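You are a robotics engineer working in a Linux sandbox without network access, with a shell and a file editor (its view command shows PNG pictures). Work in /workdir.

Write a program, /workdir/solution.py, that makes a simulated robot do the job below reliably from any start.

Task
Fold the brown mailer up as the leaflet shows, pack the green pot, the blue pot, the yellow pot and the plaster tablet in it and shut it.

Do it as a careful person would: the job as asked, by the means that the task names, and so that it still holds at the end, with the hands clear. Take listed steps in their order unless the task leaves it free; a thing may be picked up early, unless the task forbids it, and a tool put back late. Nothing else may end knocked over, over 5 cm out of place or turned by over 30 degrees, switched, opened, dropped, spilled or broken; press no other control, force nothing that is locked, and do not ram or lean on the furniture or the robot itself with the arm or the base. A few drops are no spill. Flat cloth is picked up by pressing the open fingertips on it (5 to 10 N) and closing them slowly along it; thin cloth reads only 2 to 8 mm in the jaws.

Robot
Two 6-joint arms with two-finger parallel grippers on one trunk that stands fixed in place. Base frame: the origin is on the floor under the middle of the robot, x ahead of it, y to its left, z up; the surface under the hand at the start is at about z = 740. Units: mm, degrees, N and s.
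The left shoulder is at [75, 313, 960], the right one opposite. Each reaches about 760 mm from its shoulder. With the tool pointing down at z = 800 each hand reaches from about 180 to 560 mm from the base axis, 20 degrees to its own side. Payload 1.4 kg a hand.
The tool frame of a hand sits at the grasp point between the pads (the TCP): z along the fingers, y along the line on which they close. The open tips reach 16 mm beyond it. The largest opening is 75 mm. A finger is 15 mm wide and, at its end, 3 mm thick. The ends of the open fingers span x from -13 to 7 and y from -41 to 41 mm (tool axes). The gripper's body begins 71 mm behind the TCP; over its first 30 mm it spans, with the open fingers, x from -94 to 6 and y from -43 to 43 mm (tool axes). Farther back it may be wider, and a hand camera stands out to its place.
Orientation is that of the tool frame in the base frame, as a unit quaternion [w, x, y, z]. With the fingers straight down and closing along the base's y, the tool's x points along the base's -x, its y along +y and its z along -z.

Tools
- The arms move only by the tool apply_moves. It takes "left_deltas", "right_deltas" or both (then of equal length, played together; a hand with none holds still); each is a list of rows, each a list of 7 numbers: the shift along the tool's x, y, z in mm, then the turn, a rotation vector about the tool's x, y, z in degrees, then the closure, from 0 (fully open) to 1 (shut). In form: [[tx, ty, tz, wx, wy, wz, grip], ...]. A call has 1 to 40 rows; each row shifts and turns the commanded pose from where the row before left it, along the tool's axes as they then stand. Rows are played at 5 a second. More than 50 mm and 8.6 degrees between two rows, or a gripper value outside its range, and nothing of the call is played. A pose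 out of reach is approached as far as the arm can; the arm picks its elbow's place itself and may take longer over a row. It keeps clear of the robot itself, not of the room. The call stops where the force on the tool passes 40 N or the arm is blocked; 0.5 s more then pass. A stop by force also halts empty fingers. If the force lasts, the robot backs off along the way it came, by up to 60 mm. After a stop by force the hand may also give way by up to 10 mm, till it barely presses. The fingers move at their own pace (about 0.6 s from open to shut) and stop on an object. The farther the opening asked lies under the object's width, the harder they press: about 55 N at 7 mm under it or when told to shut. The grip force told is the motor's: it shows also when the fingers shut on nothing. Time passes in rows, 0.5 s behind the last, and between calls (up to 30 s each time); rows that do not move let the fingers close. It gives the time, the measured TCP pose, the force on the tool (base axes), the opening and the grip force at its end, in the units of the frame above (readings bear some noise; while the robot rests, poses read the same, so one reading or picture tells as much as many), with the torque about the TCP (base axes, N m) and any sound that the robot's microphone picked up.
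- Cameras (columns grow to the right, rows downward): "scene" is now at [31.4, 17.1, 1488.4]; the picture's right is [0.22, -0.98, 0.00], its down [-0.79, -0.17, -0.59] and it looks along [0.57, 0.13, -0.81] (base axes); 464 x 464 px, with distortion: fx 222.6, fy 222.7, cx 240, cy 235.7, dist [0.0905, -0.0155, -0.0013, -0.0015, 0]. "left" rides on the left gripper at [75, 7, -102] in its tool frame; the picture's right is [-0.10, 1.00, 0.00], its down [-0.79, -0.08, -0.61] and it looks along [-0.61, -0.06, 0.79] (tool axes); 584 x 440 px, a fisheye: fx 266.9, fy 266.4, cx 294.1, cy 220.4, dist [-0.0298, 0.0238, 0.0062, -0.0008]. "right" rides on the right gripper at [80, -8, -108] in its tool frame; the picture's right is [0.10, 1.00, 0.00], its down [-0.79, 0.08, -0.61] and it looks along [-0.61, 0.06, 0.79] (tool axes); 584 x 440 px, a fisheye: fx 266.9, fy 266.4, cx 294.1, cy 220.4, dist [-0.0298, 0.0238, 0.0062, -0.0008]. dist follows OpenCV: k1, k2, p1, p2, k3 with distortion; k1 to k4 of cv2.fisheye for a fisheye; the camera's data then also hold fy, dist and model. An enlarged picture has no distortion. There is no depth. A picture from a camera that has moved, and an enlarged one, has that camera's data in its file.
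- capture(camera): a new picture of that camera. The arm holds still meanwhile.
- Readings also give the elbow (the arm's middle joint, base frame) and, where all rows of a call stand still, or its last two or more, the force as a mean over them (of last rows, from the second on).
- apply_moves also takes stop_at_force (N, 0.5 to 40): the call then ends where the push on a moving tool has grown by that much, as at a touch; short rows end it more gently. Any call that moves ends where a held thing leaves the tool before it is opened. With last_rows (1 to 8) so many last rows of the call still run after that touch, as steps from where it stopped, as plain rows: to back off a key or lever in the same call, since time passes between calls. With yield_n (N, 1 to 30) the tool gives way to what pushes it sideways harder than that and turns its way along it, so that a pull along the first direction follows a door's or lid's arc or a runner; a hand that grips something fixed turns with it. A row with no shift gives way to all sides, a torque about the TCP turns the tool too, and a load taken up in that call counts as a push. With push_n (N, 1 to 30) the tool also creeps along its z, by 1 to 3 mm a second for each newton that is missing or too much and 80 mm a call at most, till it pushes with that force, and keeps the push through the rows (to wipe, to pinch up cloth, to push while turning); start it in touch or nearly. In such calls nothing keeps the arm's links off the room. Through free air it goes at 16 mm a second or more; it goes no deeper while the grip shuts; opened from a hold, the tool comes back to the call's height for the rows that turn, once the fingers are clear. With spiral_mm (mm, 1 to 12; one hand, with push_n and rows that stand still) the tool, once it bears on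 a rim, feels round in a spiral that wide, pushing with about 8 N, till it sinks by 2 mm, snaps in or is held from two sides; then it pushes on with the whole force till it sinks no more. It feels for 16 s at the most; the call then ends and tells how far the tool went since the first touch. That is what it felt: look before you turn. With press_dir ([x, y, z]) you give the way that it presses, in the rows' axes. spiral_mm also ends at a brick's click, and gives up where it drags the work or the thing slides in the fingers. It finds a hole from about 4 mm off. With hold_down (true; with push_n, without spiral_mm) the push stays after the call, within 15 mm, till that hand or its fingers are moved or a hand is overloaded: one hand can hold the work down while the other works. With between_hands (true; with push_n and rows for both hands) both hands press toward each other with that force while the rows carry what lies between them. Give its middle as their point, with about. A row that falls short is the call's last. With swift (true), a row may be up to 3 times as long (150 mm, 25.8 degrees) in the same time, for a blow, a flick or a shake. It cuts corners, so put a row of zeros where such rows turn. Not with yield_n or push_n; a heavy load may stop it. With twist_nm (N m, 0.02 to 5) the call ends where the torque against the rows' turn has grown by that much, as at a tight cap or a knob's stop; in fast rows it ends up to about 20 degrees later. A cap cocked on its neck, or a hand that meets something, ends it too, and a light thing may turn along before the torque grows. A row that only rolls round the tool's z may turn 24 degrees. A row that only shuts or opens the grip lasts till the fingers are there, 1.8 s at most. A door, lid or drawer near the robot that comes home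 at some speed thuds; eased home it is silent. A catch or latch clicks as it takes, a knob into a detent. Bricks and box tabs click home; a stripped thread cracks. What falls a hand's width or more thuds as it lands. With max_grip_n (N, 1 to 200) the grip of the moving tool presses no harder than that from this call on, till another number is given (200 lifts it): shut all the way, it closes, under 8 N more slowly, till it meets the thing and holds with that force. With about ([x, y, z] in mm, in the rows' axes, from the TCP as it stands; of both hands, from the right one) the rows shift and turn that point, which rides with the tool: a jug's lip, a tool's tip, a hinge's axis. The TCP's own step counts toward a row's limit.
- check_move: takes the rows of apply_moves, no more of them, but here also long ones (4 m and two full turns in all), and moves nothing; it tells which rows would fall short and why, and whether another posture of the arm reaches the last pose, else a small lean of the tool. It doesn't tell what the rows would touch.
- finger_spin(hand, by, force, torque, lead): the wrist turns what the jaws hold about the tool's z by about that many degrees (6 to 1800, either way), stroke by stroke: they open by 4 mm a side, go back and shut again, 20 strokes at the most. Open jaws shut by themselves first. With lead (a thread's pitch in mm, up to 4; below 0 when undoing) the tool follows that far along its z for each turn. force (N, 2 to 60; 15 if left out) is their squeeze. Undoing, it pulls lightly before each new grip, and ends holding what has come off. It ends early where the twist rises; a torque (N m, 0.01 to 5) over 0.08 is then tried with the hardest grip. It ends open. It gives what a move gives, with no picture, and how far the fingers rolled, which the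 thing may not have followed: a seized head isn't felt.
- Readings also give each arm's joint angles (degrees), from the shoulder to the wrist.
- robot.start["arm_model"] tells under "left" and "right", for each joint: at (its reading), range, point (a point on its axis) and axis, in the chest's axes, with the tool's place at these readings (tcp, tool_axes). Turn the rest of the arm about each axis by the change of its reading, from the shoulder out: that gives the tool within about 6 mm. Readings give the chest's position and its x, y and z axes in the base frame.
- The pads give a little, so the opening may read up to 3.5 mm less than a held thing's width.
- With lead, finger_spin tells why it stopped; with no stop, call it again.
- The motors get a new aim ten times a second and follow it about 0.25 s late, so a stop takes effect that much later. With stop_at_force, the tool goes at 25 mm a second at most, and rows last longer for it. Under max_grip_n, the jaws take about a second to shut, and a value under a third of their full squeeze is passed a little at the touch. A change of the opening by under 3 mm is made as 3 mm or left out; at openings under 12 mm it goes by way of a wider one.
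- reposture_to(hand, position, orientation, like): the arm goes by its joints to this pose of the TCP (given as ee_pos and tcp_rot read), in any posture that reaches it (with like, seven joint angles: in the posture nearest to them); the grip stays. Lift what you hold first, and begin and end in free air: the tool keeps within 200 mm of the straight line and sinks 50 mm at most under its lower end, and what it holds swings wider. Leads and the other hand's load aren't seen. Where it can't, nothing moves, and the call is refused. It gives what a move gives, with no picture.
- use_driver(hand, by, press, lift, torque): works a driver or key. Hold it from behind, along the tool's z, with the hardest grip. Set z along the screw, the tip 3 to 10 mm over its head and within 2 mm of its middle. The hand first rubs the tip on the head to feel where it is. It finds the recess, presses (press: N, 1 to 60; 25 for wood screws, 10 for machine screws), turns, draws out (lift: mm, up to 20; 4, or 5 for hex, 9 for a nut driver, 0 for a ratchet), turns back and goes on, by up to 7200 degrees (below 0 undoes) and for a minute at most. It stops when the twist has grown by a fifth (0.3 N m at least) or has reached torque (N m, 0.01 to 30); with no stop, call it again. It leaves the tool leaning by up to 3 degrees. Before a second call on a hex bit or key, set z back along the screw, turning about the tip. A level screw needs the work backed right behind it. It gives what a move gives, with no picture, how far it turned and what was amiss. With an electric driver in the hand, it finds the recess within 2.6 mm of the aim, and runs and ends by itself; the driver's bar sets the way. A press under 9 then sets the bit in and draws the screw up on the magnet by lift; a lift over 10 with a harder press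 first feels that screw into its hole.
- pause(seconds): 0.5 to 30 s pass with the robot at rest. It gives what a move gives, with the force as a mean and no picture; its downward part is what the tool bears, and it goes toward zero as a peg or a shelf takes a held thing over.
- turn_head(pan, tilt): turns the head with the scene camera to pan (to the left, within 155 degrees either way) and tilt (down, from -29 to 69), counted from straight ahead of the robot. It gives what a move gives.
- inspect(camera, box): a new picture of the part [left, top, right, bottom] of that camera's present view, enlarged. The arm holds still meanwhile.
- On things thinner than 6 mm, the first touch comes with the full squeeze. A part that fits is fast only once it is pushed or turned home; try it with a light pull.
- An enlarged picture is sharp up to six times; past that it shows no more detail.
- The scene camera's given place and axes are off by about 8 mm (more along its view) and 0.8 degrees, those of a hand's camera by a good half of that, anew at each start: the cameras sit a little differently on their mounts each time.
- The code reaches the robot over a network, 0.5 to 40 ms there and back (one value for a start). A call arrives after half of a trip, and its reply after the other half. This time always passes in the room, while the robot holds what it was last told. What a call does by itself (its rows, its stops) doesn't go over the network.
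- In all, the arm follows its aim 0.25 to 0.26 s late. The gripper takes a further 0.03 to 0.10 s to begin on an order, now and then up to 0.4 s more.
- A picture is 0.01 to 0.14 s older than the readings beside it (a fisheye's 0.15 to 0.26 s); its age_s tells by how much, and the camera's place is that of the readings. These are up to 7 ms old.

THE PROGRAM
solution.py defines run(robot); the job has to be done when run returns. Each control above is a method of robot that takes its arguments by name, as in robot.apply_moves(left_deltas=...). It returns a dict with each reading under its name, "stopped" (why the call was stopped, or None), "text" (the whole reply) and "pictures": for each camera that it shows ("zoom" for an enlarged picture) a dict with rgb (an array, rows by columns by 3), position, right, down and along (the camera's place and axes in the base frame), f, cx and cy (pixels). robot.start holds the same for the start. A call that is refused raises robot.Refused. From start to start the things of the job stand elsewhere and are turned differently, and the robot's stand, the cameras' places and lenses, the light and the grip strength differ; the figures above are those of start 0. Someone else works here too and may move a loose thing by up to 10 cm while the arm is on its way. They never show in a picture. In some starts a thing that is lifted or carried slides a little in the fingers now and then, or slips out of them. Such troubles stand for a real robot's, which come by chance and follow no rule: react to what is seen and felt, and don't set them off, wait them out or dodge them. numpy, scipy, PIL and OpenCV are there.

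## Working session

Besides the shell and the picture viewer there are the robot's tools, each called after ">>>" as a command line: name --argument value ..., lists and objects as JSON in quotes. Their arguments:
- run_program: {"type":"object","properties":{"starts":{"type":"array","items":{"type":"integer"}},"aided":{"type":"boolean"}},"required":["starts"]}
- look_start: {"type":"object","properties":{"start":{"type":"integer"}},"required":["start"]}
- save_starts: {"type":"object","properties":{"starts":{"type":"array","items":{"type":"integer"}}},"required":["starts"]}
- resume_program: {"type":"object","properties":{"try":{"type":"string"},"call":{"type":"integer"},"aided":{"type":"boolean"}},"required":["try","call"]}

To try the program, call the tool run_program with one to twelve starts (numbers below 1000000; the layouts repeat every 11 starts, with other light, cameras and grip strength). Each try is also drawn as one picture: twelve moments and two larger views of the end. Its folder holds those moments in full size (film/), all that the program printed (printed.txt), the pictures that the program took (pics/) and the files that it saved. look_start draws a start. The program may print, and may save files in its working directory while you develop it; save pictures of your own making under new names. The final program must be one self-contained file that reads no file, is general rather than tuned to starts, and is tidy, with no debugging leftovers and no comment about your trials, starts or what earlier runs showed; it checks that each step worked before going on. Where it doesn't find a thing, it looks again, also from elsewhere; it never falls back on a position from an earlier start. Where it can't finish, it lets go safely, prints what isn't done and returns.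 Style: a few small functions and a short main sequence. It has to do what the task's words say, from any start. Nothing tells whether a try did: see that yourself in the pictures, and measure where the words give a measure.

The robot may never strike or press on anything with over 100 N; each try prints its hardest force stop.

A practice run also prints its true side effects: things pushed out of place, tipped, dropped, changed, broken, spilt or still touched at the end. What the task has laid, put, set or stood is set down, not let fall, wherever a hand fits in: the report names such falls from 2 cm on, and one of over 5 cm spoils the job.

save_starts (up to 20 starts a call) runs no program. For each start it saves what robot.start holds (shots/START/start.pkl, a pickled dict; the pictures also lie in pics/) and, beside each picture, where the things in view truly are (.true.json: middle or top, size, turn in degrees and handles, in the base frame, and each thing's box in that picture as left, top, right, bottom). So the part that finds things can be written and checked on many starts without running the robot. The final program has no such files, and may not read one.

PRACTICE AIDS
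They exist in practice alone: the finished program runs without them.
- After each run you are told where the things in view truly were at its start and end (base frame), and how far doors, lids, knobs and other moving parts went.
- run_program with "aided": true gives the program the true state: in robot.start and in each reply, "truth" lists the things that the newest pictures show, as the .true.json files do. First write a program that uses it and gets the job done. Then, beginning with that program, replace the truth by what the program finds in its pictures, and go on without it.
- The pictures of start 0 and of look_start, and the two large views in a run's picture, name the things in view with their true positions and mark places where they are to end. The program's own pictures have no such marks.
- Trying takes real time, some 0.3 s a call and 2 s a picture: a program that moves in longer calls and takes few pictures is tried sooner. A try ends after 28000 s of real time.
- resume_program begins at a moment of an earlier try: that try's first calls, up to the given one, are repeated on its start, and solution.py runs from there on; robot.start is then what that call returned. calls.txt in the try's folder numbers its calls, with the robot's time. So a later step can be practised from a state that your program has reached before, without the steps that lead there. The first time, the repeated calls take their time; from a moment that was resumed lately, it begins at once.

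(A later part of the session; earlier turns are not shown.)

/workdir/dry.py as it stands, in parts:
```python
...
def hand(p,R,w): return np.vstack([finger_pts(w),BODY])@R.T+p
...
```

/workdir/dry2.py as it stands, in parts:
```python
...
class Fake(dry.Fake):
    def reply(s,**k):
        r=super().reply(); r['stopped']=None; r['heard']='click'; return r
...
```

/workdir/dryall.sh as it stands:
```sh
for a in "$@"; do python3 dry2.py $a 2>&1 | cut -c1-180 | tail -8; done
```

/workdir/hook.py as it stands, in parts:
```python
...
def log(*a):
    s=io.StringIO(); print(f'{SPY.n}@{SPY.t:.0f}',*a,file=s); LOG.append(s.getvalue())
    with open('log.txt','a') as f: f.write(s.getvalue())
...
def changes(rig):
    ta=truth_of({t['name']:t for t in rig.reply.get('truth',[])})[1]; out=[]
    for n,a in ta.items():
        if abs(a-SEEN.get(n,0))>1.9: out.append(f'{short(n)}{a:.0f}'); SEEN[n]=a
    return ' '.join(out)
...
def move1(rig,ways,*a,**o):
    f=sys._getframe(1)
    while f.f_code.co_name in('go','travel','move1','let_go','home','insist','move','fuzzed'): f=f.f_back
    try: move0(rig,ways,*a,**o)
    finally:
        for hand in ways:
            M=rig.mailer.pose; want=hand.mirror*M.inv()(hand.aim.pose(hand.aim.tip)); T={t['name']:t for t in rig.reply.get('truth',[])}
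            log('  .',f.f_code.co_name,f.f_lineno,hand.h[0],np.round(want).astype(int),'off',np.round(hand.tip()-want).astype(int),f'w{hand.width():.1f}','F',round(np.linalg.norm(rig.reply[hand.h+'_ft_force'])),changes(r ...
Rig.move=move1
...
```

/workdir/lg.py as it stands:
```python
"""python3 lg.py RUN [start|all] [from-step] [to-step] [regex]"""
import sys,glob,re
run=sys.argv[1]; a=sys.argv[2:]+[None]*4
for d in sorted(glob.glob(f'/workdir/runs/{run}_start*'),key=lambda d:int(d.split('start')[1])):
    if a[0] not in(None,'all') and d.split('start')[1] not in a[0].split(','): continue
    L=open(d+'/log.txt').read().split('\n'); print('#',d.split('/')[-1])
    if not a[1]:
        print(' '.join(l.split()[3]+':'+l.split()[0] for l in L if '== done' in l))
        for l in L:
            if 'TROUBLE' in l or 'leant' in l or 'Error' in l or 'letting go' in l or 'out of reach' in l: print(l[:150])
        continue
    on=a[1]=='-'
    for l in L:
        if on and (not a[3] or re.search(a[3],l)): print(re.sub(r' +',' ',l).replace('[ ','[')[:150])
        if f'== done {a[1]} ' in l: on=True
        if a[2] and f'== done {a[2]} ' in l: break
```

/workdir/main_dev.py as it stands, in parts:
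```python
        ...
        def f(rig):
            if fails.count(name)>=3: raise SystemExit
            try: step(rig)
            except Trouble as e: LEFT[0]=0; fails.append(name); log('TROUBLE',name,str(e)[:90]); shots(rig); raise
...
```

```bash
cd /workdir; sh dryall.sh "490 25 0 14 4" "490 25 0 14 -4" "490 25 0 5 4"  "490 25 14 5 -4" "490 25 -14 5 4"; python3 lg.py 078 all tablet shut "look (straighten|hold_lid -|fold_flap)" | cut -c1-62 | awk '{printf "%s %s %s %s %s | ", $1,$3,$6,$7,$8} /^#/{print ""}' | cut -c1-260
```

```text
cmd 490.0 25.0 [0.0, 14.0, 4.0] calls 192 time 451
phys 490.0 25.0 [0.0, 14.0, 4.0] calls 192 time 421
cmd 490.0 25.0 [0.0, 14.0, -4.0] calls 192 time 446
phys 490.0 25.0 [0.0, 14.0, -4.0] calls 192 time 416
cmd 490.0 25.0 [0.0, 5.0, 4.0] calls 192 time 451
phys 490.0 25.0 [0.0, 5.0, 4.0] calls 192 time 421
cmd 490.0 25.0 [14.0, 5.0, -4.0] calls 192 time 444
phys 490.0 25.0 [14.0, 5.0, -4.0] calls 192 time 414
cmd 490.0 25.0 [-14.0, 5.0, 4.0] calls 192 time 445
phys 490.0 25.0 [-14.0, 5.0, 4.0] calls 192 time 416
#     | 
301@546 straighten [385 28 -90] | 303@547 hold_lid [385 28 -90] | 309@558 hold_lid [385 28 -89] | 322@586 hold_lid [380 27 -90] | 328@598 hold_lid [381 27 -90] | 341@629 fold_flap [381 30 -90] | 350@637 fold_flap [382 31 -92] | #     | 
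309@562 straighten [387 25 -90] | 311@564 hold_lid [387 26 -90] | 317@575 hold_lid [388 25 -90] | 330@601 hold_lid [387 27 -91] | 336@612 hold_lid [388 27 -90] | 350@644 fold_flap [387 27 -88] | 359@652 fold_flap [390 28 -87] | #     | 
303@547 straighten [387 29 -90] | 305@548 hold_lid [387 29 -90] | 311@559 hold_lid [388 29 -90] | 324@586 hold_lid [387 29 -90] | 330@597 hold_lid [387 29 -90] | 343@628 fold_flap [389 31 -89] | 353@639 fold_flap [388 34 -92] | #     | 
402@677 straighten [384 25 -90] | 404@678 hold_lid [383 25 -90] | 410@689 hold_lid [384 25 -90] | 424@716 hold_lid [381 25 -91] | 430@727 hold_lid [381 25 -91] | 444@757 fold_flap [381 26 -90] | 455@769 fold_flap [380 27 -93] | #     | 
306@541 straighten [418 27 -90] | 308@542 hold_lid [418 28 -90] | 314@553 hold_lid [418 27 -89] | 327@580 hold_lid [414 27 -90] | 333@591 hold_lid [416 27 -90] | 346@622 fold_flap [411 27 -89] | 355@631 fold_flap [413 29 -91] | #     | 
319@558 straighten [384 -36 -90] | 321@560 hold_lid [384 -36 -90] | 327@570 hold_lid [385 -34 -90] | 340@597 hold_lid [384 -34 -91] | 346@608 hold_lid [384 -34 -91] | 359@638 fold_flap [382 -32 -91] | 368@646 fold_flap [383 -33 -92] | #     | 
315@566 straighten [384 -9 -90] | 317@567 hold_lid [384 -9 -90] | 323@579 hold_lid [385 -9 -89] | 336@605 hold_lid [382 -9 -91] | 342@617 hold_lid [382 -8 -91] | 355@646 fold_flap [379 -7 -90] | 365@657 fold_flap [379 -6 -93] | #     | 
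347@602 straighten [384 -43 -91] | 349@603 hold_lid [384 -43 -91] | 355@614 hold_lid [384 -43 -91] | 368@640 hold_lid [383 -42 -92] | 374@651 hold_lid [384 -41 -92] | 387@682 fold_flap [383 -40 -92] | 396@692 fold_flap [383 -38 -92] | #     | 
293@535 straighten [387 29 -90] | 295@536 hold_lid [387 29 -90] | 301@548 hold_lid [387 29 -89] | 314@575 hold_lid [384 28 -90] | 320@586 hold_lid [385 29 -90] | 333@616 fold_flap [384 30 -90] | 342@626 fold_flap [385 31 -91] | #     | 
301@554 straighten [386 27 -90] | 303@555 hold_lid [386 27 -90] | 309@566 hold_lid [386 27 -90] | 322@592 hold_lid [385 27 -90] | 328@604 hold_lid [385 27 -90] | 341@634 fold_flap [384 29 -90] | 350@643 fold_flap [381 31 -93] | #     | 
```

```bash
cd /workdir; python3 - <<'EOF'
s=open('hook.py').read()
s=s.replace("""round(np.linalg.norm(rig.reply[hand.h+'_ft_force'])),changes(rig))""","""round(np.linalg.norm(rig.reply[hand.h+'_ft_force'])),changes(rig),*(['idle',np.round(rig.hands[OTHER[hand.h]].tip()).astype(int)] if f.f_code.co_name in('bend_side','roll_down') else []))""")
s+='''
import i_shut as I
shut0=I.lid_is_shut
def shut1(rig):
    r=shut0(rig); log('SHUT?',r); return r
I.lid_is_shut=shut1
'''
open('hook.py','w').write(s)
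EOF
sed -i 's/^FUZZ=.3/FUZZ=0/' main_dev.py; cp main_dev.py solution.py; cp -r src src_082
```

```text
(no output)
```

>>> run_program --starts '[33,34,35,36,37,38,39,40,41,42,43]' --aided true

```text
start 33: the program ran to its end; ended at 696 s after 392 calls; force stops 0; side effects: none; picture: runs/082_start33/film.png
truly, at the start (base frame, mm): brown mailer middle [416.0, 61.0, 741.0], turned -94.0 degrees; green pot middle [593.0, 257.0, 754.0], turned 108.0 degrees; brown mailer inside top [420.0, 60.0, 743.0], turned -94.0 degrees; blue pot middle [528.0, 335.0, 754.0], turned 101.0 degrees; yellow pot middle [586.0, -125.0, 754.0], turned 15.0 degrees; plaster tablet middle [559.0, -211.0, 750.0], turned -95.0 degrees; tall blue weir middle [500.0, -400.0, 784.0], turned -90.0 degrees; middle yellow weir middle [500.0, -440.0, 779.0], turned -90.0 degrees; trap lid middle [388.0, -595.0, 753.0], turned -90.0 degrees; low green weir middle [500.0, -360.0, 774.0], turned -90.0 degrees; trap tank middle [570.0, -609.0, 792.0], turned -90.0 degrees; brown mailer right inner wall middle [404.0, -125.0, 741.0], turned to 0.0 degrees (shut 90.0, open 0.0); brown mailer left inner wall middle [428.0, 246.0, 741.0], turned to 0.0 degrees (shut 90.0, open 0.0); brown mailer right wall top middle [406.0, -97.0, 741.0], turned to 0.0 degrees (shut 90.0, open 0.0); brown mailer left wall top middle [426.0, 218.0, 741.0], turned to 0.0 degrees (shut 90.0, open 0.0); plate middle [680.0, 690.0, 831.0], turned 90.0 degrees
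truly, at the end (base frame, mm): brown mailer middle [412.0, 34.0, 741.0], turned -93.0 degrees; green pot middle [410.0, -22.0, 757.0], turned 24.0 degrees; brown mailer inside top [416.0, 34.0, 743.0], turned -93.0 degrees; blue pot middle [408.0, 15.0, 757.0], turned 8.0 degrees; yellow pot middle [413.0, 51.0, 757.0], turned 77.0 degrees; plaster tablet middle [416.0, 86.0, 753.0], turned -4.0 degrees; tall blue weir middle [500.0, -400.0, 784.0], turned -90.0 degrees; middle yellow weir middle [500.0, -440.0, 779.0], turned -90.0 degrees; low green weir middle [500.0, -360.0, 774.0], turned -90.0 degrees; trap lid middle [388.0, -595.0, 753.0], turned -90.0 degrees; brown mailer left wall top middle [418.0, 134.0, 793.0], turned to 79.9 degrees (shut 90.0, open 0.0); brown mailer left outer wall middle [418.0, 137.0, 767.0], turned to 89.5 degrees (shut 90.0, open 0.0); brown mailer left inner wall middle [418.0, 130.0, 769.0], turned to 99.2 degrees (shut 90.0, open 0.0); brown mailer left lid wing middle [418.0, 123.0, 772.0], turned to 99.6 degrees (shut 90.0, open 0.0); trap tank middle [570.0, -609.0, 792.0], turned -90.0 degrees; brown mailer right wall top middle [406.0, -66.0, 793.0], turned to 83.6 degrees (shut 90.0, open 0.0)
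truly, parts that move: brown mailer right inner wall turns from 90 (shut) to 0 (open) degrees: 0 at the start, 0 to 110.8 on the way, 95.5 at the end; brown mailer left inner wall turns from 90 (shut) to 0 (open) degrees: 0 at the start, 0 to 100.9 on the way, 99.2 at the end; brown mailer right wall top turns from 90 (shut) to 0 (open) degrees: 0 at the start, 0 to 98.1 on the way, 83.6 at the end; brown mailer left wall top turns from 90 (shut) to 0 (open) degrees: 0 at the start, 0 to 98.6 on the way, 79.9 at the end; brown mailer left front ear turns from 90 (shut) to 0 (open) degrees: -0 at the start, -0 to 172 on the way, 89.4 at the end; brown mailer left outer wall turns from 90 (shut) to 0 (open) degrees: -0 at the start, -1.7 to 90.8 on the way, 89.5 at the end; brown mailer left back ear turns from 90 (shut) to 0 (open) degrees: 0 at the start, -5.7 to 169.6 on the way, 89.4 at the end; brown mailer left lid wing turns from 90 (shut) to 0 (open) degrees: 0 at the start, 0 to 166.6 on the way, 99.6 at the end
all done
last shut fails

start 34: the program ran to its end; ended at 711 s after 400 calls; force stops 0; side effects: none; picture: runs/082_start34/film.png
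truly, at the start (base frame, mm): brown mailer middle [437.0, 119.0, 741.0], turned -81.0 degrees; green pot middle [667.0, 391.0, 754.0], turned 88.0 degrees; brown mailer inside top [441.0, 119.0, 743.0], turned -81.0 degrees; blue pot middle [406.0, 400.0, 754.0], turned 85.0 degrees; yellow pot middle [614.0, -113.0, 754.0], turned -114.0 degrees; plaster tablet middle [485.0, -141.0, 750.0], turned -28.0 degrees; trap lid middle [438.0, -545.0, 753.0], turned -90.0 degrees; middle yellow weir middle [550.0, -390.0, 779.0], turned -90.0 degrees; tall blue weir middle [550.0, -350.0, 784.0], turned -90.0 degrees; low green weir middle [550.0, -310.0, 774.0], turned -90.0 degrees; brown mailer left inner wall middle [407.0, 302.0, 741.0], turned to 0.0 degrees (shut 90.0, open 0.0); trap tank middle [620.0, -559.0, 792.0], turned -90.0 degrees; brown mailer left wall top middle [411.0, 274.0, 741.0], turned to 0.0 degrees (shut 90.0, open 0.0); brown mailer left front ear middle [345.0, 226.0, 741.0], turned to -0.0 degrees (shut 90.0, open 0.0); brown mailer left outer wall middle [416.0, 246.0, 741.0], turned to -0.0 degrees (shut 90.0, open 0.0); brown mailer right inner wall middle [466.0, -65.0, 741.0], turned to 0.0 degrees (shut 90.0, open 0.0)
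truly, at the end (base frame, mm): brown mailer middle [410.0, 39.0, 741.0], turned -92.0 degrees; green pot middle [411.0, -19.0, 757.0], turned -10.0 degrees; brown mailer inside top [414.0, 38.0, 743.0], turned -92.0 degrees; blue pot middle [411.0, 17.0, 757.0], turned -13.0 degrees; yellow pot middle [409.0, 54.0, 757.0], turned -45.0 degrees; plaster tablet middle [412.0, 91.0, 753.0], turned -3.0 degrees; trap lid middle [438.0, -545.0, 753.0], turned -90.0 degrees; middle yellow weir middle [550.0, -390.0, 779.0], turned -90.0 degrees; tall blue weir middle [550.0, -350.0, 784.0], turned -90.0 degrees; low green weir middle [550.0, -310.0, 774.0], turned -90.0 degrees; brown mailer left wall top middle [413.0, 139.0, 793.0], turned to 82.3 degrees (shut 90.0, open 0.0); brown mailer left front ear middle [384.0, 139.0, 766.0], turned to 89.4 degrees (shut 90.0, open 0.0); brown mailer left outer wall middle [413.0, 142.0, 767.0], turned to 89.5 degrees (shut 90.0, open 0.0); brown mailer left inner wall middle [413.0, 135.0, 769.0], turned to 96.8 degrees (shut 90.0, open 0.0); brown mailer left lid wing middle [413.0, 127.0, 772.0], turned to 100.4 degrees (shut 90.0, open 0.0); brown mailer right wall top middle [407.0, -62.0, 793.0], turned to 82.1 degrees (shut 90.0, open 0.0)
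truly, parts that move: brown mailer left inner wall turns from 90 (shut) to 0 (open) degrees: 0 at the start, 0 to 101.9 on the way, 96.8 at the end; brown mailer left wall top turns from 90 (shut) to 0 (open) degrees: 0 at the start, 0 to 98.6 on the way, 82.3 at the end; brown mailer left front ear turns from 90 (shut) to 0 (open) degrees: -0 at the start, -0 to 172 on the way, 89.4 at the end; brown mailer left outer wall turns from 90 (shut) to 0 (open) degrees: -0 at the start, -2.1 to 90.8 on the way, 89.5 at the end; brown mailer right inner wall turns from 90 (shut) to 0 (open) degrees: 0 at the start, 0 to 105.6 on the way, 97 at the end; brown mailer left back ear turns from 90 (shut) to 0 (open) degrees: 0 at the start, -5.8 to 172 on the way, 89.4 at the end; brown mailer front wall turns from 90 (shut) to 0 (open) degrees: 0 at the start, 0 to 92.7 on the way, 89.1 at the end; brown mailer back wall turns from 90 (shut) to 0 (open) degrees: -0 at the start, -0 to 140.3 on the way, 91.4 at the end
all done
last shut fails

start 35: the program ran to its end; ended at 786 s after 459 calls; force stops 0; side effects: none; picture: runs/082_start35/film.png
truly, at the start (base frame, mm): brown mailer middle [436.0, 67.0, 741.0], turned -69.0 degrees; green pot middle [342.0, 322.0, 754.0], turned -88.0 degrees; brown mailer inside top [439.0, 69.0, 743.0], turned -69.0 degrees; blue pot middle [583.0, 288.0, 754.0], turned -149.0 degrees; yellow pot middle [532.0, -232.0, 754.0], turned 127.0 degrees; plaster tablet middle [340.0, -190.0, 750.0], turned 94.0 degrees; brown mailer left inner wall middle [369.0, 241.0, 741.0], turned to 0.0 degrees (shut 90.0, open 0.0); brown mailer left wall top middle [379.0, 214.0, 741.0], turned to 0.0 degrees (shut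 90.0, open 0.0); brown mailer left outer wall middle [389.0, 187.0, 741.0], turned to -0.0 degrees (shut 90.0, open 0.0); brown mailer left front ear middle [324.0, 154.0, 741.0], turned to -0.0 degrees (shut 90.0, open 0.0); brown mailer left back ear middle [460.0, 206.0, 741.0], turned to 0.0 degrees (shut 90.0, open 0.0); brown mailer left lid wing middle [534.0, 223.0, 741.0], turned to 0.0 degrees (shut 90.0, open 0.0); brown mailer front wall middle [366.0, 40.0, 741.0], turned to 0.0 degrees (shut 90.0, open 0.0); brown mailer back wall middle [505.0, 94.0, 741.0], turned to -0.0 degrees (shut 90.0, open 0.0); tall blue weir middle [500.0, -400.0, 784.0], turned -90.0 degrees; brown mailer lid middle [573.0, 120.0, 741.0], turned to -0.0 degrees (shut 90.0, open 0.0)
truly, at the end (base frame, mm): brown mailer middle [338.0, 47.0, 741.0], turned -98.0 degrees; green pot middle [335.0, -17.0, 757.0], turned 171.0 degrees; brown mailer inside top [342.0, 47.0, 743.0], turned -98.0 degrees; blue pot middle [337.0, 23.0, 757.0], turned 119.0 degrees; yellow pot middle [338.0, 59.0, 757.0], turned -164.0 degrees; plaster tablet middle [347.0, 96.0, 753.0], turned 171.0 degrees; brown mailer right wall top middle [324.0, -52.0, 793.0], turned to 85.2 degrees (shut 90.0, open 0.0); brown mailer right lid wing middle [335.0, -43.0, 826.0], turned to 95.9 degrees (shut 90.0, open 0.0); brown mailer right outer wall middle [324.0, -55.0, 767.0], turned to 89.5 degrees (shut 90.0, open 0.0); brown mailer right front ear middle [297.0, -48.0, 766.0], turned to 89.5 degrees (shut 90.0, open 0.0); brown mailer right inner wall middle [325.0, -48.0, 768.0], turned to 93.9 degrees (shut 90.0, open 0.0); low green weir middle [500.0, -360.0, 774.0], turned -90.0 degrees; tall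 blue weir middle [500.0, -400.0, 784.0], turned -90.0 degrees; brown mailer tuck flap middle [321.0, 49.0, 870.0], turned to 78.5 degrees (shut 90.0, open 0.0); brown mailer lid middle [364.0, 44.0, 834.0], turned to 26.8 degrees (shut 90.0, open 0.0); brown mailer left lid wing middle [360.0, 134.0, 827.0], turned to 99.9 degrees (shut 90.0, open 0.0)
truly, parts that move: brown mailer left inner wall turns from 90 (shut) to 0 (open) degrees: 0 at the start, 0 to 99.7 on the way, 98.3 at the end; brown mailer left wall top turns from 90 (shut) to 0 (open) degrees: 0 at the start, 0 to 98.5 on the way, 80.8 at the end; brown mailer left outer wall turns from 90 (shut) to 0 (open) degrees: -0 at the start, -2 to 90.8 on the way, 89.5 at the end; brown mailer left front ear turns from 90 (shut) to 0 (open) degrees: -0 at the start, -0 to 172 on the way, 89.5 at the end; brown mailer left back ear turns from 90 (shut) to 0 (open) degrees: 0 at the start, -5.6 to 172 on the way, 89.4 at the end; brown mailer left lid wing turns from 90 (shut) to 0 (open) degrees: 0 at the start, -0.6 to 168.5 on the way, 99.9 at the end; brown mailer front wall turns from 90 (shut) to 0 (open) degrees: 0 at the start, 0 to 93 on the way, 89.6 at the end; brown mailer back wall turns from 90 (shut) to 0 (open) degrees: -0 at the start, -0 to 140.2 on the way, 91.1 at the end
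last shut fails shut

start 36: the program ran to its end; ended at 866 s after 504 calls; force stops 0; side effects: none; picture: runs/082_start36/film.png
truly, at the start (base frame, mm): brown mailer middle [546.0, 142.0, 741.0], turned 94.0 degrees; green pot middle [653.0, 344.0, 754.0], turned 71.0 degrees; brown mailer inside top [542.0, 142.0, 743.0], turned 94.0 degrees; blue pot middle [538.0, 375.0, 754.0], turned 69.0 degrees; yellow pot middle [485.0, -148.0, 754.0], turned -66.0 degrees; plaster tablet middle [590.0, -258.0, 750.0], turned 106.0 degrees; trap lid middle [438.0, -595.0, 753.0], turned -90.0 degrees; middle yellow weir middle [550.0, -440.0, 779.0], turned -90.0 degrees; tall blue weir middle [550.0, -400.0, 784.0], turned -90.0 degrees; low green weir middle [550.0, -360.0, 774.0], turned -90.0 degrees; trap tank middle [620.0, -608.0, 792.0], turned -90.0 degrees; brown mailer right lid wing middle [391.0, 241.0, 741.0], turned to 0.0 degrees (shut 90.0, open 0.0); brown mailer right inner wall middle [533.0, 327.0, 741.0], turned to 0.0 degrees (shut 90.0, open 0.0); brown mailer right back ear middle [465.0, 257.0, 741.0], turned to 0.0 degrees (shut 90.0, open 0.0); brown mailer right wall top middle [535.0, 299.0, 741.0], turned to 0.0 degrees (shut 90.0, open 0.0); strainer basket middle [610.0, -790.0, 778.0], turned -90.0 degrees
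truly, at the end (base frame, mm): brown mailer middle [406.0, 42.0, 741.0], turned -88.0 degrees; green pot middle [408.0, -15.0, 757.0], turned -19.0 degrees; brown mailer inside top [410.0, 42.0, 743.0], turned -88.0 degrees; blue pot middle [406.0, 22.0, 757.0], turned -33.0 degrees; yellow pot middle [407.0, 58.0, 757.0], turned 6.0 degrees; plaster tablet middle [405.0, 95.0, 753.0], turned -180.0 degrees; tall blue weir middle [550.0, -400.0, 784.0], turned -90.0 degrees; middle yellow weir middle [550.0, -440.0, 779.0], turned -90.0 degrees; low green weir middle [550.0, -360.0, 774.0], turned -90.0 degrees; trap lid middle [438.0, -595.0, 753.0], turned -90.0 degrees; brown mailer left wall top middle [403.0, 142.0, 793.0], turned to 81.3 degrees (shut 90.0, open 0.0); brown mailer left outer wall middle [403.0, 146.0, 767.0], turned to 89.5 degrees (shut 90.0, open 0.0); brown mailer left inner wall middle [403.0, 139.0, 769.0], turned to 97.8 degrees (shut 90.0, open 0.0); brown mailer left lid wing middle [404.0, 131.0, 772.0], turned to 100.0 degrees (shut 90.0, open 0.0); brown mailer right wall top middle [410.0, -58.0, 793.0], turned to 82.6 degrees (shut 90.0, open 0.0); brown mailer right front ear middle [381.0, -59.0, 766.0], turned to 89.4 degrees (shut 90.0, open 0.0)
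truly, parts that move: brown mailer right lid wing turns from 90 (shut) to 0 (open) degrees: 0 at the start, -0.1 to 167.2 on the way, 96.8 at the end; brown mailer right inner wall turns from 90 (shut) to 0 (open) degrees: 0 at the start, 0 to 109.8 on the way, 96.6 at the end; brown mailer right back ear turns from 90 (shut) to 0 (open) degrees: 0 at the start, 0 to 172 on the way, 89.4 at the end; brown mailer right wall top turns from 90 (shut) to 0 (open) degrees: 0 at the start, 0 to 98.2 on the way, 82.6 at the end; brown mailer tuck flap turns from 90 (shut) to 0 (open) degrees: -0 at the start, -0.9 to 121.6 on the way, 88.1 at the end; brown mailer right outer wall turns from 90 (shut) to 0 (open) degrees: -0 at the start, -0.1 to 90.8 on the way, 89.5 at the end; brown mailer back wall turns from 90 (shut) to 0 (open) degrees: -0 at the start, -0.1 to 140.4 on the way, 91.4 at the end; brown mailer lid turns from 90 (shut) to 0 (open) degrees: -0 at the start, -0.9 to 91.4 on the way, 91.4 at the end
all done
last shut fails

start 37: the program ran to its end; ended at 180 s after 103 calls; force stops 0; side effects: none; picture: runs/082_start37/film.png
truly, at the start (base frame, mm): brown mailer middle [490.0, 81.0, 741.0], turned -116.0 degrees; green pot middle [663.0, 235.0, 754.0], turned -34.0 degrees; brown mailer inside top [494.0, 79.0, 743.0], turned -116.0 degrees; blue pot middle [499.0, 378.0, 754.0], turned 138.0 degrees; yellow pot middle [496.0, -135.0, 754.0], turned -46.0 degrees; plaster tablet middle [512.0, -250.0, 750.0], turned 88.0 degrees; brown mailer right inner wall middle [407.0, -85.0, 741.0], turned to 0.0 degrees (shut 90.0, open 0.0); brown mailer right wall top middle [420.0, -60.0, 741.0], turned to 0.0 degrees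 (shut 90.0, open 0.0); brown mailer right front ear middle [371.0, 6.0, 741.0], turned to -0.0 degrees (shut 90.0, open 0.0); brown mailer right outer wall middle [433.0, -34.0, 741.0], turned to -0.0 degrees (shut 90.0, open 0.0); brown mailer right back ear middle [502.0, -60.0, 741.0], turned to 0.0 degrees (shut 90.0, open 0.0); brown mailer front wall middle [424.0, 114.0, 741.0], turned to 0.0 degrees (shut 90.0, open 0.0); brown mailer left front ear middle [479.0, 222.0, 741.0], turned to -0.0 degrees (shut 90.0, open 0.0); brown mailer right lid wing middle [573.0, -83.0, 741.0], turned to 0.0 degrees (shut 90.0, open 0.0); brown mailer left outer wall middle [548.0, 197.0, 741.0], turned to -0.0 degrees (shut 90.0, open 0.0); brown mailer left wall top middle [560.0, 223.0, 741.0], turned to 0.0 degrees (shut 90.0, open 0.0)
truly, at the end (base frame, mm): brown mailer middle [495.0, 60.0, 742.0], turned -104.0 degrees; green pot middle [426.0, 356.0, 754.0], turned -20.0 degrees; brown mailer inside top [499.0, 59.0, 743.0], turned -104.0 degrees; blue pot middle [499.0, 378.0, 754.0], turned 138.0 degrees; yellow pot middle [445.0, -308.0, 754.0], turned -68.0 degrees; plaster tablet middle [512.0, -250.0, 750.0], turned 88.0 degrees; trap lid middle [488.0, -545.0, 753.0], turned -90.0 degrees; brown mailer left front ear middle [454.0, 195.0, 742.0], turned to 0.7 degrees (shut 90.0, open 0.0); middle yellow weir middle [600.0, -390.0, 779.0], turned -90.0 degrees; tall blue weir middle [600.0, -350.0, 784.0], turned -90.0 degrees; low green weir middle [600.0, -310.0, 774.0], turned -90.0 degrees; brown mailer left inner wall middle [541.0, 240.0, 742.0], turned to 0.0 degrees (shut 90.0, open 0.0); brown mailer left wall top middle [534.0, 213.0, 742.0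], turned to 0.0 degrees (shut 90.0, open 0.0); brown mailer right inner wall middle [449.0, -120.0, 742.0], turned to 0.0 degrees (shut 90.0, open 0.0); brown mailer left outer wall middle [527.0, 185.0, 742.0], turned to 0.0 degrees (shut 90.0, open 0.0); brown mailer right wall top middle [456.0, -93.0, 742.0], turned to 0.0 degrees (shut 90.0, open 0.0)
truly, parts that move: brown mailer right inner wall turns from 90 (shut) to 0 (open) degrees: 0 at the start, 0 to 0 on the way, 0 at the end; brown mailer right wall top turns from 90 (shut) to 0 (open) degrees: 0 at the start, 0 to 0 on the way, 0 at the end; brown mailer right front ear turns from 90 (shut) to 0 (open) degrees: -0 at the start, -0 to -0 on the way, 0 at the end; brown mailer right outer wall turns from 90 (shut) to 0 (open) degrees: -0 at the start, -0 to -0 on the way, 0 at the end; brown mailer right back ear turns from 90 (shut) to 0 (open) degrees: 0 at the start, 0 to 0.5 on the way, 0.2 at the end; brown mailer front wall turns from 90 (shut) to 0 (open) degrees: 0 at the start, 0 to 0 on the way, 0 at the end; brown mailer left front ear turns from 90 (shut) to 0 (open) degrees: -0 at the start, -0 to 0.7 on the way, 0.7 at the end; brown mailer right lid wing turns from 90 (shut) to 0 (open) degrees: 0 at the start, 0 to 0.2 on the way, 0.2 at the end
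last walls fails walls walls walls

start 38: the program ran to its end; ended at 529 s after 245 calls; force stops 1, the hardest at 40 N; side effects: post pot1 on the floor; picture: runs/082_start38/film.png
truly, at the start (base frame, mm): brown mailer middle [441.0, -25.0, 741.0], turned -90.0 degrees; green pot middle [515.0, 218.0, 754.0], turned 84.0 degrees; brown mailer inside top [445.0, -25.0, 743.0], turned -90.0 degrees; blue pot middle [615.0, 246.0, 754.0], turned -45.0 degrees; yellow pot middle [630.0, -264.0, 754.0], turned -81.0 degrees; plaster tablet middle [435.0, -302.0, 750.0], turned -66.0 degrees; trap lid middle [438.0, -645.0, 753.0], turned -90.0 degrees; tall blue weir middle [550.0, -450.0, 784.0], turned -90.0 degrees; middle yellow weir middle [550.0, -490.0, 779.0], turned -90.0 degrees; low green weir middle [550.0, -410.0, 774.0], turned -90.0 degrees; brown mailer right inner wall middle [440.0, -211.0, 741.0], turned to 0.0 degrees (shut 90.0, open 0.0); brown mailer left inner wall middle [441.0, 160.0, 741.0], turned to 0.0 degrees (shut 90.0, open 0.0); brown mailer right wall top middle [440.0, -183.0, 741.0], turned to 0.0 degrees (shut 90.0, open 0.0); brown mailer right front ear middle [367.0, -146.0, 741.0], turned to -0.0 degrees (shut 90.0, open 0.0); brown mailer left wall top middle [441.0, 132.0, 741.0], turned to 0.0 degrees (shut 90.0, open 0.0); brown mailer right outer wall middle [441.0, -154.0, 741.0], turned to -0.0 degrees (shut 90.0, open 0.0)
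truly, at the end (base frame, mm): brown mailer middle [385.0, 184.0, 741.0], turned -92.0 degrees; brown mailer inside top [389.0, 184.0, 743.0], turned -92.0 degrees; yellow pot middle [630.0, -264.0, 754.0], turned -81.0 degrees; plaster tablet middle [435.0, -302.0, 750.0], turned -66.0 degrees; brown mailer left front ear middle [337.0, 283.0, 773.0], turned to 99.2 degrees (shut 90.0, open 0.0); brown mailer left inner wall middle [392.0, 370.0, 741.0], turned to -0.0 degrees (shut 90.0, open 0.0); brown mailer left wall top middle [391.0, 342.0, 742.0], turned to -0.0 degrees (shut 90.0, open 0.0); brown mailer left outer wall middle [390.0, 313.0, 742.0], turned to 0.0 degrees (shut 90.0, open 0.0); brown mailer left lid wing middle [471.0, 291.0, 835.0], turned to -1.5 degrees (shut 90.0, open 0.0); brown mailer left back ear middle [426.0, 279.0, 771.0], turned to 98.9 degrees (shut 90.0, open 0.0); brown mailer front wall middle [318.0, 187.0, 759.0], turned to 43.8 degrees (shut 90.0, open 0.0); low green weir middle [550.0, -410.0, 774.0], turned -90.0 degrees; tall blue weir middle [550.0, -450.0, 784.0], turned -90.0 degrees; middle yellow weir middle [550.0, -490.0, 779.0], turned -90.0 degrees; brown mailer tuck flap middle [487.0, 180.0, 901.0], turned to 0.8 degrees (shut 90.0, open 0.0); brown mailer lid middle [466.0, 181.0, 835.0], turned to 2.0 degrees (shut 90.0, open 0.0)
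truly, parts that move: brown mailer right inner wall turns from 90 (shut) to 0 (open) degrees: 0 at the start, -6.7 to 8.1 on the way, 4.9 at the end; brown mailer left inner wall turns from 90 (shut) to 0 (open) degrees: 0 at the start, 0 to 0 on the way, -0 at the end; brown mailer right wall top turns from 90 (shut) to 0 (open) degrees: 0 at the start, -5.2 to 10.2 on the way, 6.3 at the end; brown mailer right front ear turns from 90 (shut) to 0 (open) degrees: -0 at the start, -0.7 to 172 on the way, 98.6 at the end; brown mailer left wall top turns from 90 (shut) to 0 (open) degrees: 0 at the start, 0 to 0.1 on the way, -0 at the end; brown mailer right outer wall turns from 90 (shut) to 0 (open) degrees: -0 at the start, -0 to 85.5 on the way, 44.6 at the end; brown mailer left front ear turns from 90 (shut) to 0 (open) degrees: -0 at the start, -0 to 172 on the way, 99.2 at the end; brown mailer left outer wall turns from 90 (shut) to 0 (open) degrees: -0 at the start, -1.8 to 1.8 on the way, 0 at the end
last rollR fails rollR rollR

start 39: the program ran to its end; ended at 598 s after 237 calls; force stops 0; side effects: none; picture: runs/082_start39/film.png
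truly, at the start (base frame, mm): brown mailer middle [400.0, -27.0, 741.0], turned -118.0 degrees; green pot middle [348.0, 265.0, 754.0], turned 46.0 degrees; brown mailer inside top [404.0, -28.0, 743.0], turned -118.0 degrees; blue pot middle [561.0, 302.0, 754.0], turned 134.0 degrees; yellow pot middle [297.0, -377.0, 754.0], turned 50.0 degrees; plaster tablet middle [426.0, -240.0, 750.0], turned -130.0 degrees; brown mailer left front ear middle [392.0, 115.0, 741.0], turned to -0.0 degrees (shut 90.0, open 0.0); brown mailer left wall top middle [474.0, 113.0, 741.0], turned to 0.0 degrees (shut 90.0, open 0.0); brown mailer left outer wall middle [461.0, 87.0, 741.0], turned to -0.0 degrees (shut 90.0, open 0.0); brown mailer left inner wall middle [487.0, 138.0, 741.0], turned to 0.0 degrees (shut 90.0, open 0.0); brown mailer front wall middle [334.0, 8.0, 741.0], turned to 0.0 degrees (shut 90.0, open 0.0); brown mailer right outer wall middle [340.0, -140.0, 741.0], turned to -0.0 degrees (shut 90.0, open 0.0); brown mailer right front ear middle [279.0, -99.0, 741.0], turned to -0.0 degrees (shut 90.0, open 0.0); brown mailer right wall top middle [326.0, -166.0, 741.0], turned to 0.0 degrees (shut 90.0, open 0.0); brown mailer right inner wall middle [313.0, -191.0, 741.0], turned to 0.0 degrees (shut 90.0, open 0.0); brown mailer right back ear middle [408.0, -168.0, 741.0], turned to 0.0 degrees (shut 90.0, open 0.0)
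truly, at the end (base frame, mm): brown mailer middle [414.0, 171.0, 742.0], turned -97.0 degrees; green pot middle [349.0, 296.0, 754.0], turned 53.0 degrees; brown mailer inside top [418.0, 170.0, 744.0], turned -97.0 degrees; blue pot middle [561.0, 302.0, 754.0], turned 134.0 degrees; yellow pot middle [297.0, -377.0, 754.0], turned 50.0 degrees; plaster tablet middle [499.0, -311.0, 750.0], turned -92.0 degrees; brown mailer left front ear middle [376.0, 272.0, 774.0], turned to 99.7 degrees (shut 90.0, open 0.0); tall blue weir middle [450.0, -450.0, 784.0], turned -90.0 degrees; low green weir middle [450.0, -410.0, 774.0], turned -90.0 degrees; middle yellow weir middle [450.0, -490.0, 779.0], turned -90.0 degrees; brown mailer left inner wall middle [437.0, 355.0, 743.0], turned to 0.0 degrees (shut 90.0, open 0.0); brown mailer left wall top middle [434.0, 327.0, 742.0], turned to 0.2 degrees (shut 90.0, open 0.0); brown mailer left outer wall middle [430.0, 299.0, 742.0], turned to 0.4 degrees (shut 90.0, open 0.0); brown mailer left lid wing middle [509.0, 270.0, 835.0], turned to 0.3 degrees (shut 90.0, open 0.0); brown mailer left back ear middle [463.0, 262.0, 771.0], turned to 98.7 degrees (shut 90.0, open 0.0); brown mailer front wall middle [349.0, 179.0, 761.0], turned to 45.9 degrees (shut 90.0, open 0.0)
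truly, parts that move: brown mailer left front ear turns from 90 (shut) to 0 (open) degrees: -0 at the start, -0 to 172 on the way, 99.7 at the end; brown mailer left wall top turns from 90 (shut) to 0 (open) degrees: 0 at the start, 0 to 0.2 on the way, 0.2 at the end; brown mailer left outer wall turns from 90 (shut) to 0 (open) degrees: -0 at the start, -1.7 to 2.7 on the way, 0.4 at the end; brown mailer left inner wall turns from 90 (shut) to 0 (open) degrees: 0 at the start, 0 to 0 on the way, 0 at the end; brown mailer front wall turns from 90 (shut) to 0 (open) degrees: 0 at the start, 0 to 92.7 on the way, 45.9 at the end; brown mailer right outer wall turns from 90 (shut) to 0 (open) degrees: -0 at the start, -0 to 89.3 on the way, 47.7 at the end; brown mailer right front ear turns from 90 (shut) to 0 (open) degrees: -0 at the start, -0.5 to 172 on the way, 98.8 at the end; brown mailer right wall top turns from 90 (shut) to 0 (open) degrees: 0 at the start, -7.5 to 7.8 on the way, 0.9 at the end
last rollR fails rollR rollR

start 40: the program ran to its end; ended at 793 s after 466 calls; force stops 0; side effects: none; picture: runs/082_start40/film.png
truly, at the start (base frame, mm): brown mailer middle [482.0, 59.0, 741.0], turned 135.0 degrees; green pot middle [510.0, 243.0, 754.0], turned 5.0 degrees; brown mailer inside top [479.0, 57.0, 743.0], turned 135.0 degrees; blue pot middle [625.0, 227.0, 754.0], turned -115.0 degrees; yellow pot middle [387.0, -287.0, 754.0], turned 50.0 degrees; plaster tablet middle [548.0, -275.0, 750.0], turned -179.0 degrees; brown mailer tuck flap middle [329.0, -95.0, 741.0], turned to -0.0 degrees (shut 90.0, open 0.0); brown mailer lid middle [378.0, -46.0, 741.0], turned to -0.0 degrees (shut 90.0, open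 0.0); brown mailer left lid wing middle [456.0, -123.0, 741.0], turned to 0.0 degrees (shut 90.0, open 0.0); brown mailer right lid wing middle [299.0, 31.0, 741.0], turned to 0.0 degrees (shut 90.0, open 0.0); brown mailer back wall middle [429.0, 6.0, 741.0], turned to -0.0 degrees (shut 90.0, open 0.0); brown mailer left back ear middle [516.0, -78.0, 741.0], turned to 0.0 degrees (shut 90.0, open 0.0); brown mailer right back ear middle [344.0, 92.0, 741.0], turned to 0.0 degrees (shut 90.0, open 0.0); brown mailer right inner wall middle [349.0, 190.0, 741.0], turned to 0.0 degrees (shut 90.0, open 0.0); brown mailer right wall top middle [369.0, 170.0, 741.0], turned to 0.0 degrees (shut 90.0, open 0.0); brown mailer left outer wall middle [574.0, -31.0, 741.0], turned to -0.0 degrees (shut 90.0, open 0.0)
truly, at the end (base frame, mm): brown mailer middle [407.0, -42.0, 741.0], turned -89.0 degrees; green pot middle [410.0, -101.0, 757.0], turned -78.0 degrees; brown mailer inside top [411.0, -42.0, 743.0], turned -89.0 degrees; blue pot middle [409.0, -63.0, 757.0], turned 168.0 degrees; yellow pot middle [411.0, -25.0, 757.0], turned 136.0 degrees; plaster tablet middle [406.0, 12.0, 753.0], turned -178.0 degrees; low green weir middle [550.0, -460.0, 774.0], turned -90.0 degrees; tall blue weir middle [550.0, -500.0, 784.0], turned -90.0 degrees; brown mailer right wall top middle [409.0, -142.0, 793.0], turned to 85.8 degrees (shut 90.0, open 0.0); brown mailer right front ear middle [381.0, -143.0, 766.0], turned to 89.4 degrees (shut 90.0, open 0.0); middle yellow weir middle [550.0, -540.0, 779.0], turned -90.0 degrees; brown mailer right outer wall middle [409.0, -146.0, 767.0], turned to 89.5 degrees (shut 90.0, open 0.0); brown mailer right inner wall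 middle [409.0, -138.0, 768.0], turned to 93.3 degrees (shut 90.0, open 0.0); brown mailer right lid wing middle [410.0, -131.0, 772.0], turned to 99.0 degrees (shut 90.0, open 0.0); trap lid middle [438.0, -695.0, 753.0], turned -90.0 degrees; brown mailer left wall top middle [404.0, 58.0, 793.0], turned to 78.5 degrees (shut 90.0, open 0.0)
truly, parts that move: brown mailer tuck flap turns from 90 (shut) to 0 (open) degrees: -0 at the start, -1.2 to 118 on the way, 88.2 at the end; brown mailer lid turns from 90 (shut) to 0 (open) degrees: -0 at the start, -0.8 to 91.3 on the way, 91.3 at the end; brown mailer left lid wing turns from 90 (shut) to 0 (open) degrees: 0 at the start, -0.1 to 169 on the way, 100.8 at the end; brown mailer right lid wing turns from 90 (shut) to 0 (open) degrees: 0 at the start, -0.1 to 169.5 on the way, 99 at the end; brown mailer back wall turns from 90 (shut) to 0 (open) degrees: -0 at the start, -0 to 140.4 on the way, 91.5 at the end; brown mailer left back ear turns from 90 (shut) to 0 (open) degrees: 0 at the start, -6.2 to 172 on the way, 89.4 at the end; brown mailer right back ear turns from 90 (shut) to 0 (open) degrees: 0 at the start, 0 to 171.5 on the way, 89.4 at the end; brown mailer right inner wall turns from 90 (shut) to 0 (open) degrees: 0 at the start, 0 to 108 on the way, 93.3 at the end
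all done
last shut fails

start 41: the program ran to its end; ended at 832 s after 411 calls; force stops 0; side effects: none; picture: runs/082_start41/film.png
truly, at the start (base frame, mm): brown mailer middle [362.0, 94.0, 741.0], turned -127.0 degrees; green pot middle [273.0, 293.0, 754.0], turned 148.0 degrees; brown mailer inside top [365.0, 92.0, 743.0], turned -127.0 degrees; blue pot middle [394.0, 297.0, 754.0], turned 88.0 degrees; yellow pot middle [589.0, -264.0, 754.0], turned 10.0 degrees; plaster tablet middle [337.0, -213.0, 750.0], turned 156.0 degrees; brown mailer left front ear middle [375.0, 235.0, 741.0], turned to -0.0 degrees (shut 90.0, open 0.0); brown mailer right back ear middle [348.0, -46.0, 741.0], turned to 0.0 degrees (shut 90.0, open 0.0); brown mailer right inner wall middle [251.0, -55.0, 741.0], turned to 0.0 degrees (shut 90.0, open 0.0); brown mailer right wall top middle [267.0, -33.0, 741.0], turned to 0.0 degrees (shut 90.0, open 0.0); brown mailer front wall middle [302.0, 139.0, 741.0], turned to 0.0 degrees (shut 90.0, open 0.0); brown mailer right outer wall middle [285.0, -9.0, 741.0], turned to -0.0 degrees (shut 90.0, open 0.0); brown mailer right lid wing middle [415.0, -83.0, 741.0], turned to 0.0 degrees (shut 90.0, open 0.0); brown mailer left outer wall middle [438.0, 198.0, 741.0], turned to -0.0 degrees (shut 90.0, open 0.0); brown mailer left wall top middle [456.0, 221.0, 741.0], turned to 0.0 degrees (shut 90.0, open 0.0); brown mailer left inner wall middle [472.0, 243.0, 741.0], turned to 0.0 degrees (shut 90.0, open 0.0)
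truly, at the end (base frame, mm): brown mailer middle [544.0, 9.0, 741.0], turned -92.0 degrees; green pot middle [513.0, -47.0, 757.0], turned -26.0 degrees; brown mailer inside top [548.0, 9.0, 743.0], turned -92.0 degrees; blue pot middle [514.0, -10.0, 757.0], turned -2.0 degrees; yellow pot middle [516.0, 26.0, 757.0], turned 93.0 degrees; plaster tablet middle [522.0, 61.0, 753.0], turned 178.0 degrees; tall blue weir middle [450.0, -400.0, 784.0], turned -90.0 degrees; middle yellow weir middle [450.0, -440.0, 779.0], turned -90.0 degrees; low green weir middle [450.0, -360.0, 774.0], turned -90.0 degrees; trap lid middle [338.0, -595.0, 753.0], turned -90.0 degrees; trap tank middle [520.0, -608.0, 792.0], turned -90.0 degrees; brown mailer left wall top middle [547.0, 110.0, 793.0], turned to 79.5 degrees (shut 90.0, open 0.0); brown mailer left outer wall middle [548.0, 113.0, 767.0], turned to 89.5 degrees (shut 90.0, open 0.0); brown mailer left lid wing middle [578.0, 100.0, 841.0], turned to 92.5 degrees (shut 90.0, open 0.0); brown mailer left inner wall middle [547.0, 106.0, 769.0], turned to 99.5 degrees (shut 90.0, open 0.0); brown mailer right wall top middle [541.0, -91.0, 793.0], turned to 83.9 degrees (shut 90.0, open 0.0)
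truly, parts that move: brown mailer left front ear turns from 90 (shut) to 0 (open) degrees: -0 at the start, -0 to 172 on the way, 89.4 at the end; brown mailer right back ear turns from 90 (shut) to 0 (open) degrees: 0 at the start, 0 to 170.5 on the way, 89.5 at the end; brown mailer right inner wall turns from 90 (shut) to 0 (open) degrees: 0 at the start, 0 to 108 on the way, 95.3 at the end; brown mailer right wall top turns from 90 (shut) to 0 (open) degrees: 0 at the start, 0 to 96.1 on the way, 83.9 at the end; brown mailer front wall turns from 90 (shut) to 0 (open) degrees: 0 at the start, 0 to 92.9 on the way, 89.5 at the end; brown mailer right outer wall turns from 90 (shut) to 0 (open) degrees: -0 at the start, -0 to 92.7 on the way, 89.5 at the end; brown mailer right lid wing turns from 90 (shut) to 0 (open) degrees: 0 at the start, 0 to 165.8 on the way, 94.7 at the end; brown mailer left outer wall turns from 90 (shut) to 0 (open) degrees: -0 at the start, -1.6 to 90.8 on the way, 89.5 at the end
last shut fails shut shut shut

start 42: the program ran to its end; ended at 697 s after 392 calls; force stops 0; side effects: none; picture: runs/082_start42/film.png
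truly, at the start (base frame, mm): brown mailer middle [374.0, 130.0, 741.0], turned -73.0 degrees; green pot middle [276.0, 379.0, 754.0], turned 16.0 degrees; brown mailer inside top [378.0, 131.0, 743.0], turned -73.0 degrees; blue pot middle [415.0, 406.0, 754.0], turned 127.0 degrees; yellow pot middle [312.0, -233.0, 754.0], turned 88.0 degrees; plaster tablet middle [337.0, -110.0, 750.0], turned -118.0 degrees; brown mailer right front ear middle [339.0, -7.0, 741.0], turned to -0.0 degrees (shut 90.0, open 0.0); brown mailer left wall top middle [329.0, 281.0, 741.0], turned to 0.0 degrees (shut 90.0, open 0.0); brown mailer left outer wall middle [337.0, 254.0, 741.0], turned to -0.0 degrees (shut 90.0, open 0.0); brown mailer left inner wall middle [321.0, 308.0, 741.0], turned to 0.0 degrees (shut 90.0, open 0.0); brown mailer front wall middle [303.0, 109.0, 741.0], turned to 0.0 degrees (shut 90.0, open 0.0); brown mailer left back ear middle [409.0, 267.0, 741.0], turned to 0.0 degrees (shut 90.0, open 0.0); brown mailer right outer wall middle [411.0, 7.0, 741.0], turned to -0.0 degrees (shut 90.0, open 0.0); brown mailer left front ear middle [269.0, 225.0, 741.0], turned to -0.0 degrees (shut 90.0, open 0.0); brown mailer right wall top middle [419.0, -21.0, 741.0], turned to 0.0 degrees (shut 90.0, open 0.0); brown mailer right inner wall middle [427.0, -48.0, 741.0], turned to 0.0 degrees (shut 90.0, open 0.0)
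truly, at the end (base frame, mm): brown mailer middle [391.0, 13.0, 741.0], turned -100.0 degrees; green pot middle [387.0, -45.0, 757.0], turned -149.0 degrees; brown mailer inside top [395.0, 13.0, 743.0], turned -100.0 degrees; blue pot middle [387.0, -9.0, 757.0], turned 14.0 degrees; yellow pot middle [395.0, 27.0, 757.0], turned 110.0 degrees; plaster tablet middle [400.0, 62.0, 753.0], turned -12.0 degrees; middle yellow weir middle [450.0, -390.0, 779.0], turned -90.0 degrees; tall blue weir middle [450.0, -350.0, 784.0], turned -90.0 degrees; trap lid middle [338.0, -545.0, 753.0], turned -90.0 degrees; low green weir middle [450.0, -312.0, 774.0], turned -90.0 degrees; trap tank middle [520.0, -558.0, 792.0], turned -90.0 degrees; brown mailer left wall top middle [408.0, 112.0, 793.0], turned to 80.1 degrees (shut 90.0, open 0.0); brown mailer left front ear middle [380.0, 117.0, 766.0], turned to 89.4 degrees (shut 90.0, open 0.0); brown mailer left outer wall middle [408.0, 115.0, 767.0], turned to 89.5 degrees (shut 90.0, open 0.0); brown mailer left inner wall middle [407.0, 108.0, 769.0], turned to 98.9 degrees (shut 90.0, open 0.0); brown mailer left lid wing middle [406.0, 102.0, 772.0], turned to 96.6 degrees (shut 90.0, open 0.0)
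truly, parts that move: brown mailer right front ear turns from 90 (shut) to 0 (open) degrees: -0 at the start, -0.5 to 172 on the way, 89.4 at the end; brown mailer left wall top turns from 90 (shut) to 0 (open) degrees: 0 at the start, 0 to 98.1 on the way, 80.1 at the end; brown mailer left outer wall turns from 90 (shut) to 0 (open) degrees: -0 at the start, -1.8 to 90.8 on the way, 89.5 at the end; brown mailer left inner wall turns from 90 (shut) to 0 (open) degrees: 0 at the start, 0 to 108.4 on the way, 98.9 at the end; brown mailer front wall turns from 90 (shut) to 0 (open) degrees: 0 at the start, 0 to 92.5 on the way, 89 at the end; brown mailer left back ear turns from 90 (shut) to 0 (open) degrees: 0 at the start, -6.2 to 172 on the way, 89.4 at the end; brown mailer right outer wall turns from 90 (shut) to 0 (open) degrees: -0 at the start, -0 to 90.8 on the way, 89.5 at the end; brown mailer left front ear turns from 90 (shut) to 0 (open) degrees: -0 at the start, -0 to 172 on the way, 89.4 at the end
all done
last shut fails

start 43: the program ran to its end; ended at 704 s after 421 calls; force stops 0; side effects: none; picture: runs/082_start43/film.png
truly, at the start (base frame, mm): brown mailer middle [557.0, -10.0, 741.0], turned 61.0 degrees; green pot middle [452.0, 253.0, 754.0], turned 21.0 degrees; brown mailer inside top [553.0, -8.0, 743.0], turned 61.0 degrees; blue pot middle [337.0, 216.0, 754.0], turned 168.0 degrees; yellow pot middle [463.0, -281.0, 754.0], turned 83.0 degrees; plaster tablet middle [375.0, -225.0, 750.0], turned -108.0 degrees; brown mailer left lid wing middle [374.0, -35.0, 741.0], turned to 0.0 degrees (shut 90.0, open 0.0); brown mailer left back ear middle [434.0, -80.0, 741.0], turned to 0.0 degrees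 (shut 90.0, open 0.0); brown mailer tuck flap middle [367.0, 95.0, 741.0], turned to -0.0 degrees (shut 90.0, open 0.0); brown mailer left inner wall middle [466.0, -173.0, 741.0], turned to 0.0 degrees (shut 90.0, open 0.0); brown mailer left wall top middle [480.0, -148.0, 741.0], turned to 0.0 degrees (shut 90.0, open 0.0); brown mailer left outer wall middle [494.0, -123.0, 741.0], turned to -0.0 degrees (shut 90.0, open 0.0); brown mailer lid middle [428.0, 61.0, 741.0], turned to -0.0 degrees (shut 90.0, open 0.0); brown mailer right lid wing middle [481.0, 158.0, 741.0], turned to 0.0 degrees (shut 90.0, open 0.0); brown mailer back wall middle [492.0, 26.0, 741.0], turned to -0.0 degrees (shut 90.0, open 0.0); brown mailer left front ear middle [562.0, -152.0, 741.0], turned to -0.0 degrees (shut 90.0, open 0.0)
truly, at the end (base frame, mm): brown mailer middle [434.0, 129.0, 741.0], turned -103.0 degrees; green pot middle [425.0, 72.0, 757.0], turned -69.0 degrees; brown mailer inside top [438.0, 128.0, 743.0], turned -103.0 degrees; blue pot middle [430.0, 111.0, 757.0], turned 94.0 degrees; yellow pot middle [439.0, 146.0, 757.0], turned 153.0 degrees; plaster tablet middle [360.0, -372.0, 750.0], turned -101.0 degrees; low green weir middle [500.0, -460.0, 774.0], turned -90.0 degrees; brown mailer left wall top middle [456.0, 227.0, 793.0], turned to 81.0 degrees (shut 90.0, open 0.0); tall blue weir middle [500.0, -500.0, 784.0], turned -90.0 degrees; brown mailer left front ear middle [429.0, 233.0, 766.0], turned to 89.4 degrees (shut 90.0, open 0.0); brown mailer left lid wing middle [507.0, 226.0, 840.0], turned to -0.4 degrees (shut 90.0, open 0.0); brown mailer left outer wall middle [457.0, 230.0, 767.0], turned to 89.5 degrees (shut 90.0, open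 0.0); brown mailer left inner wall middle [455.0, 223.0, 769.0], turned to 98.1 degrees (shut 90.0, open 0.0); middle yellow weir middle [500.0, -540.0, 779.0], turned -90.0 degrees; brown mailer left back ear middle [484.0, 221.0, 766.0], turned to 89.4 degrees (shut 90.0, open 0.0); brown mailer front wall middle [386.0, 140.0, 767.0], turned to 89.4 degrees (shut 90.0, open 0.0)
truly, parts that move: brown mailer left lid wing turns from 90 (shut) to 0 (open) degrees: 0 at the start, -0.5 to 1.4 on the way, -0.4 at the end; brown mailer left back ear turns from 90 (shut) to 0 (open) degrees: 0 at the start, -4.3 to 172 on the way, 89.4 at the end; brown mailer tuck flap turns from 90 (shut) to 0 (open) degrees: -0 at the start, -0 to 1.3 on the way, 1 at the end; brown mailer left inner wall turns from 90 (shut) to 0 (open) degrees: 0 at the start, 0 to 107.4 on the way, 98.1 at the end; brown mailer left wall top turns from 90 (shut) to 0 (open) degrees: 0 at the start, 0 to 98 on the way, 81 at the end; brown mailer left outer wall turns from 90 (shut) to 0 (open) degrees: -0 at the start, -1.8 to 91.2 on the way, 89.5 at the end; brown mailer lid turns from 90 (shut) to 0 (open) degrees: -0 at the start, -0.3 to 11.5 on the way, -0.3 at the end; brown mailer right lid wing turns from 90 (shut) to 0 (open) degrees: 0 at the start, -3.6 to 1.4 on the way, -1.1 at the end
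last tablet fails tablet tablet tablet
```

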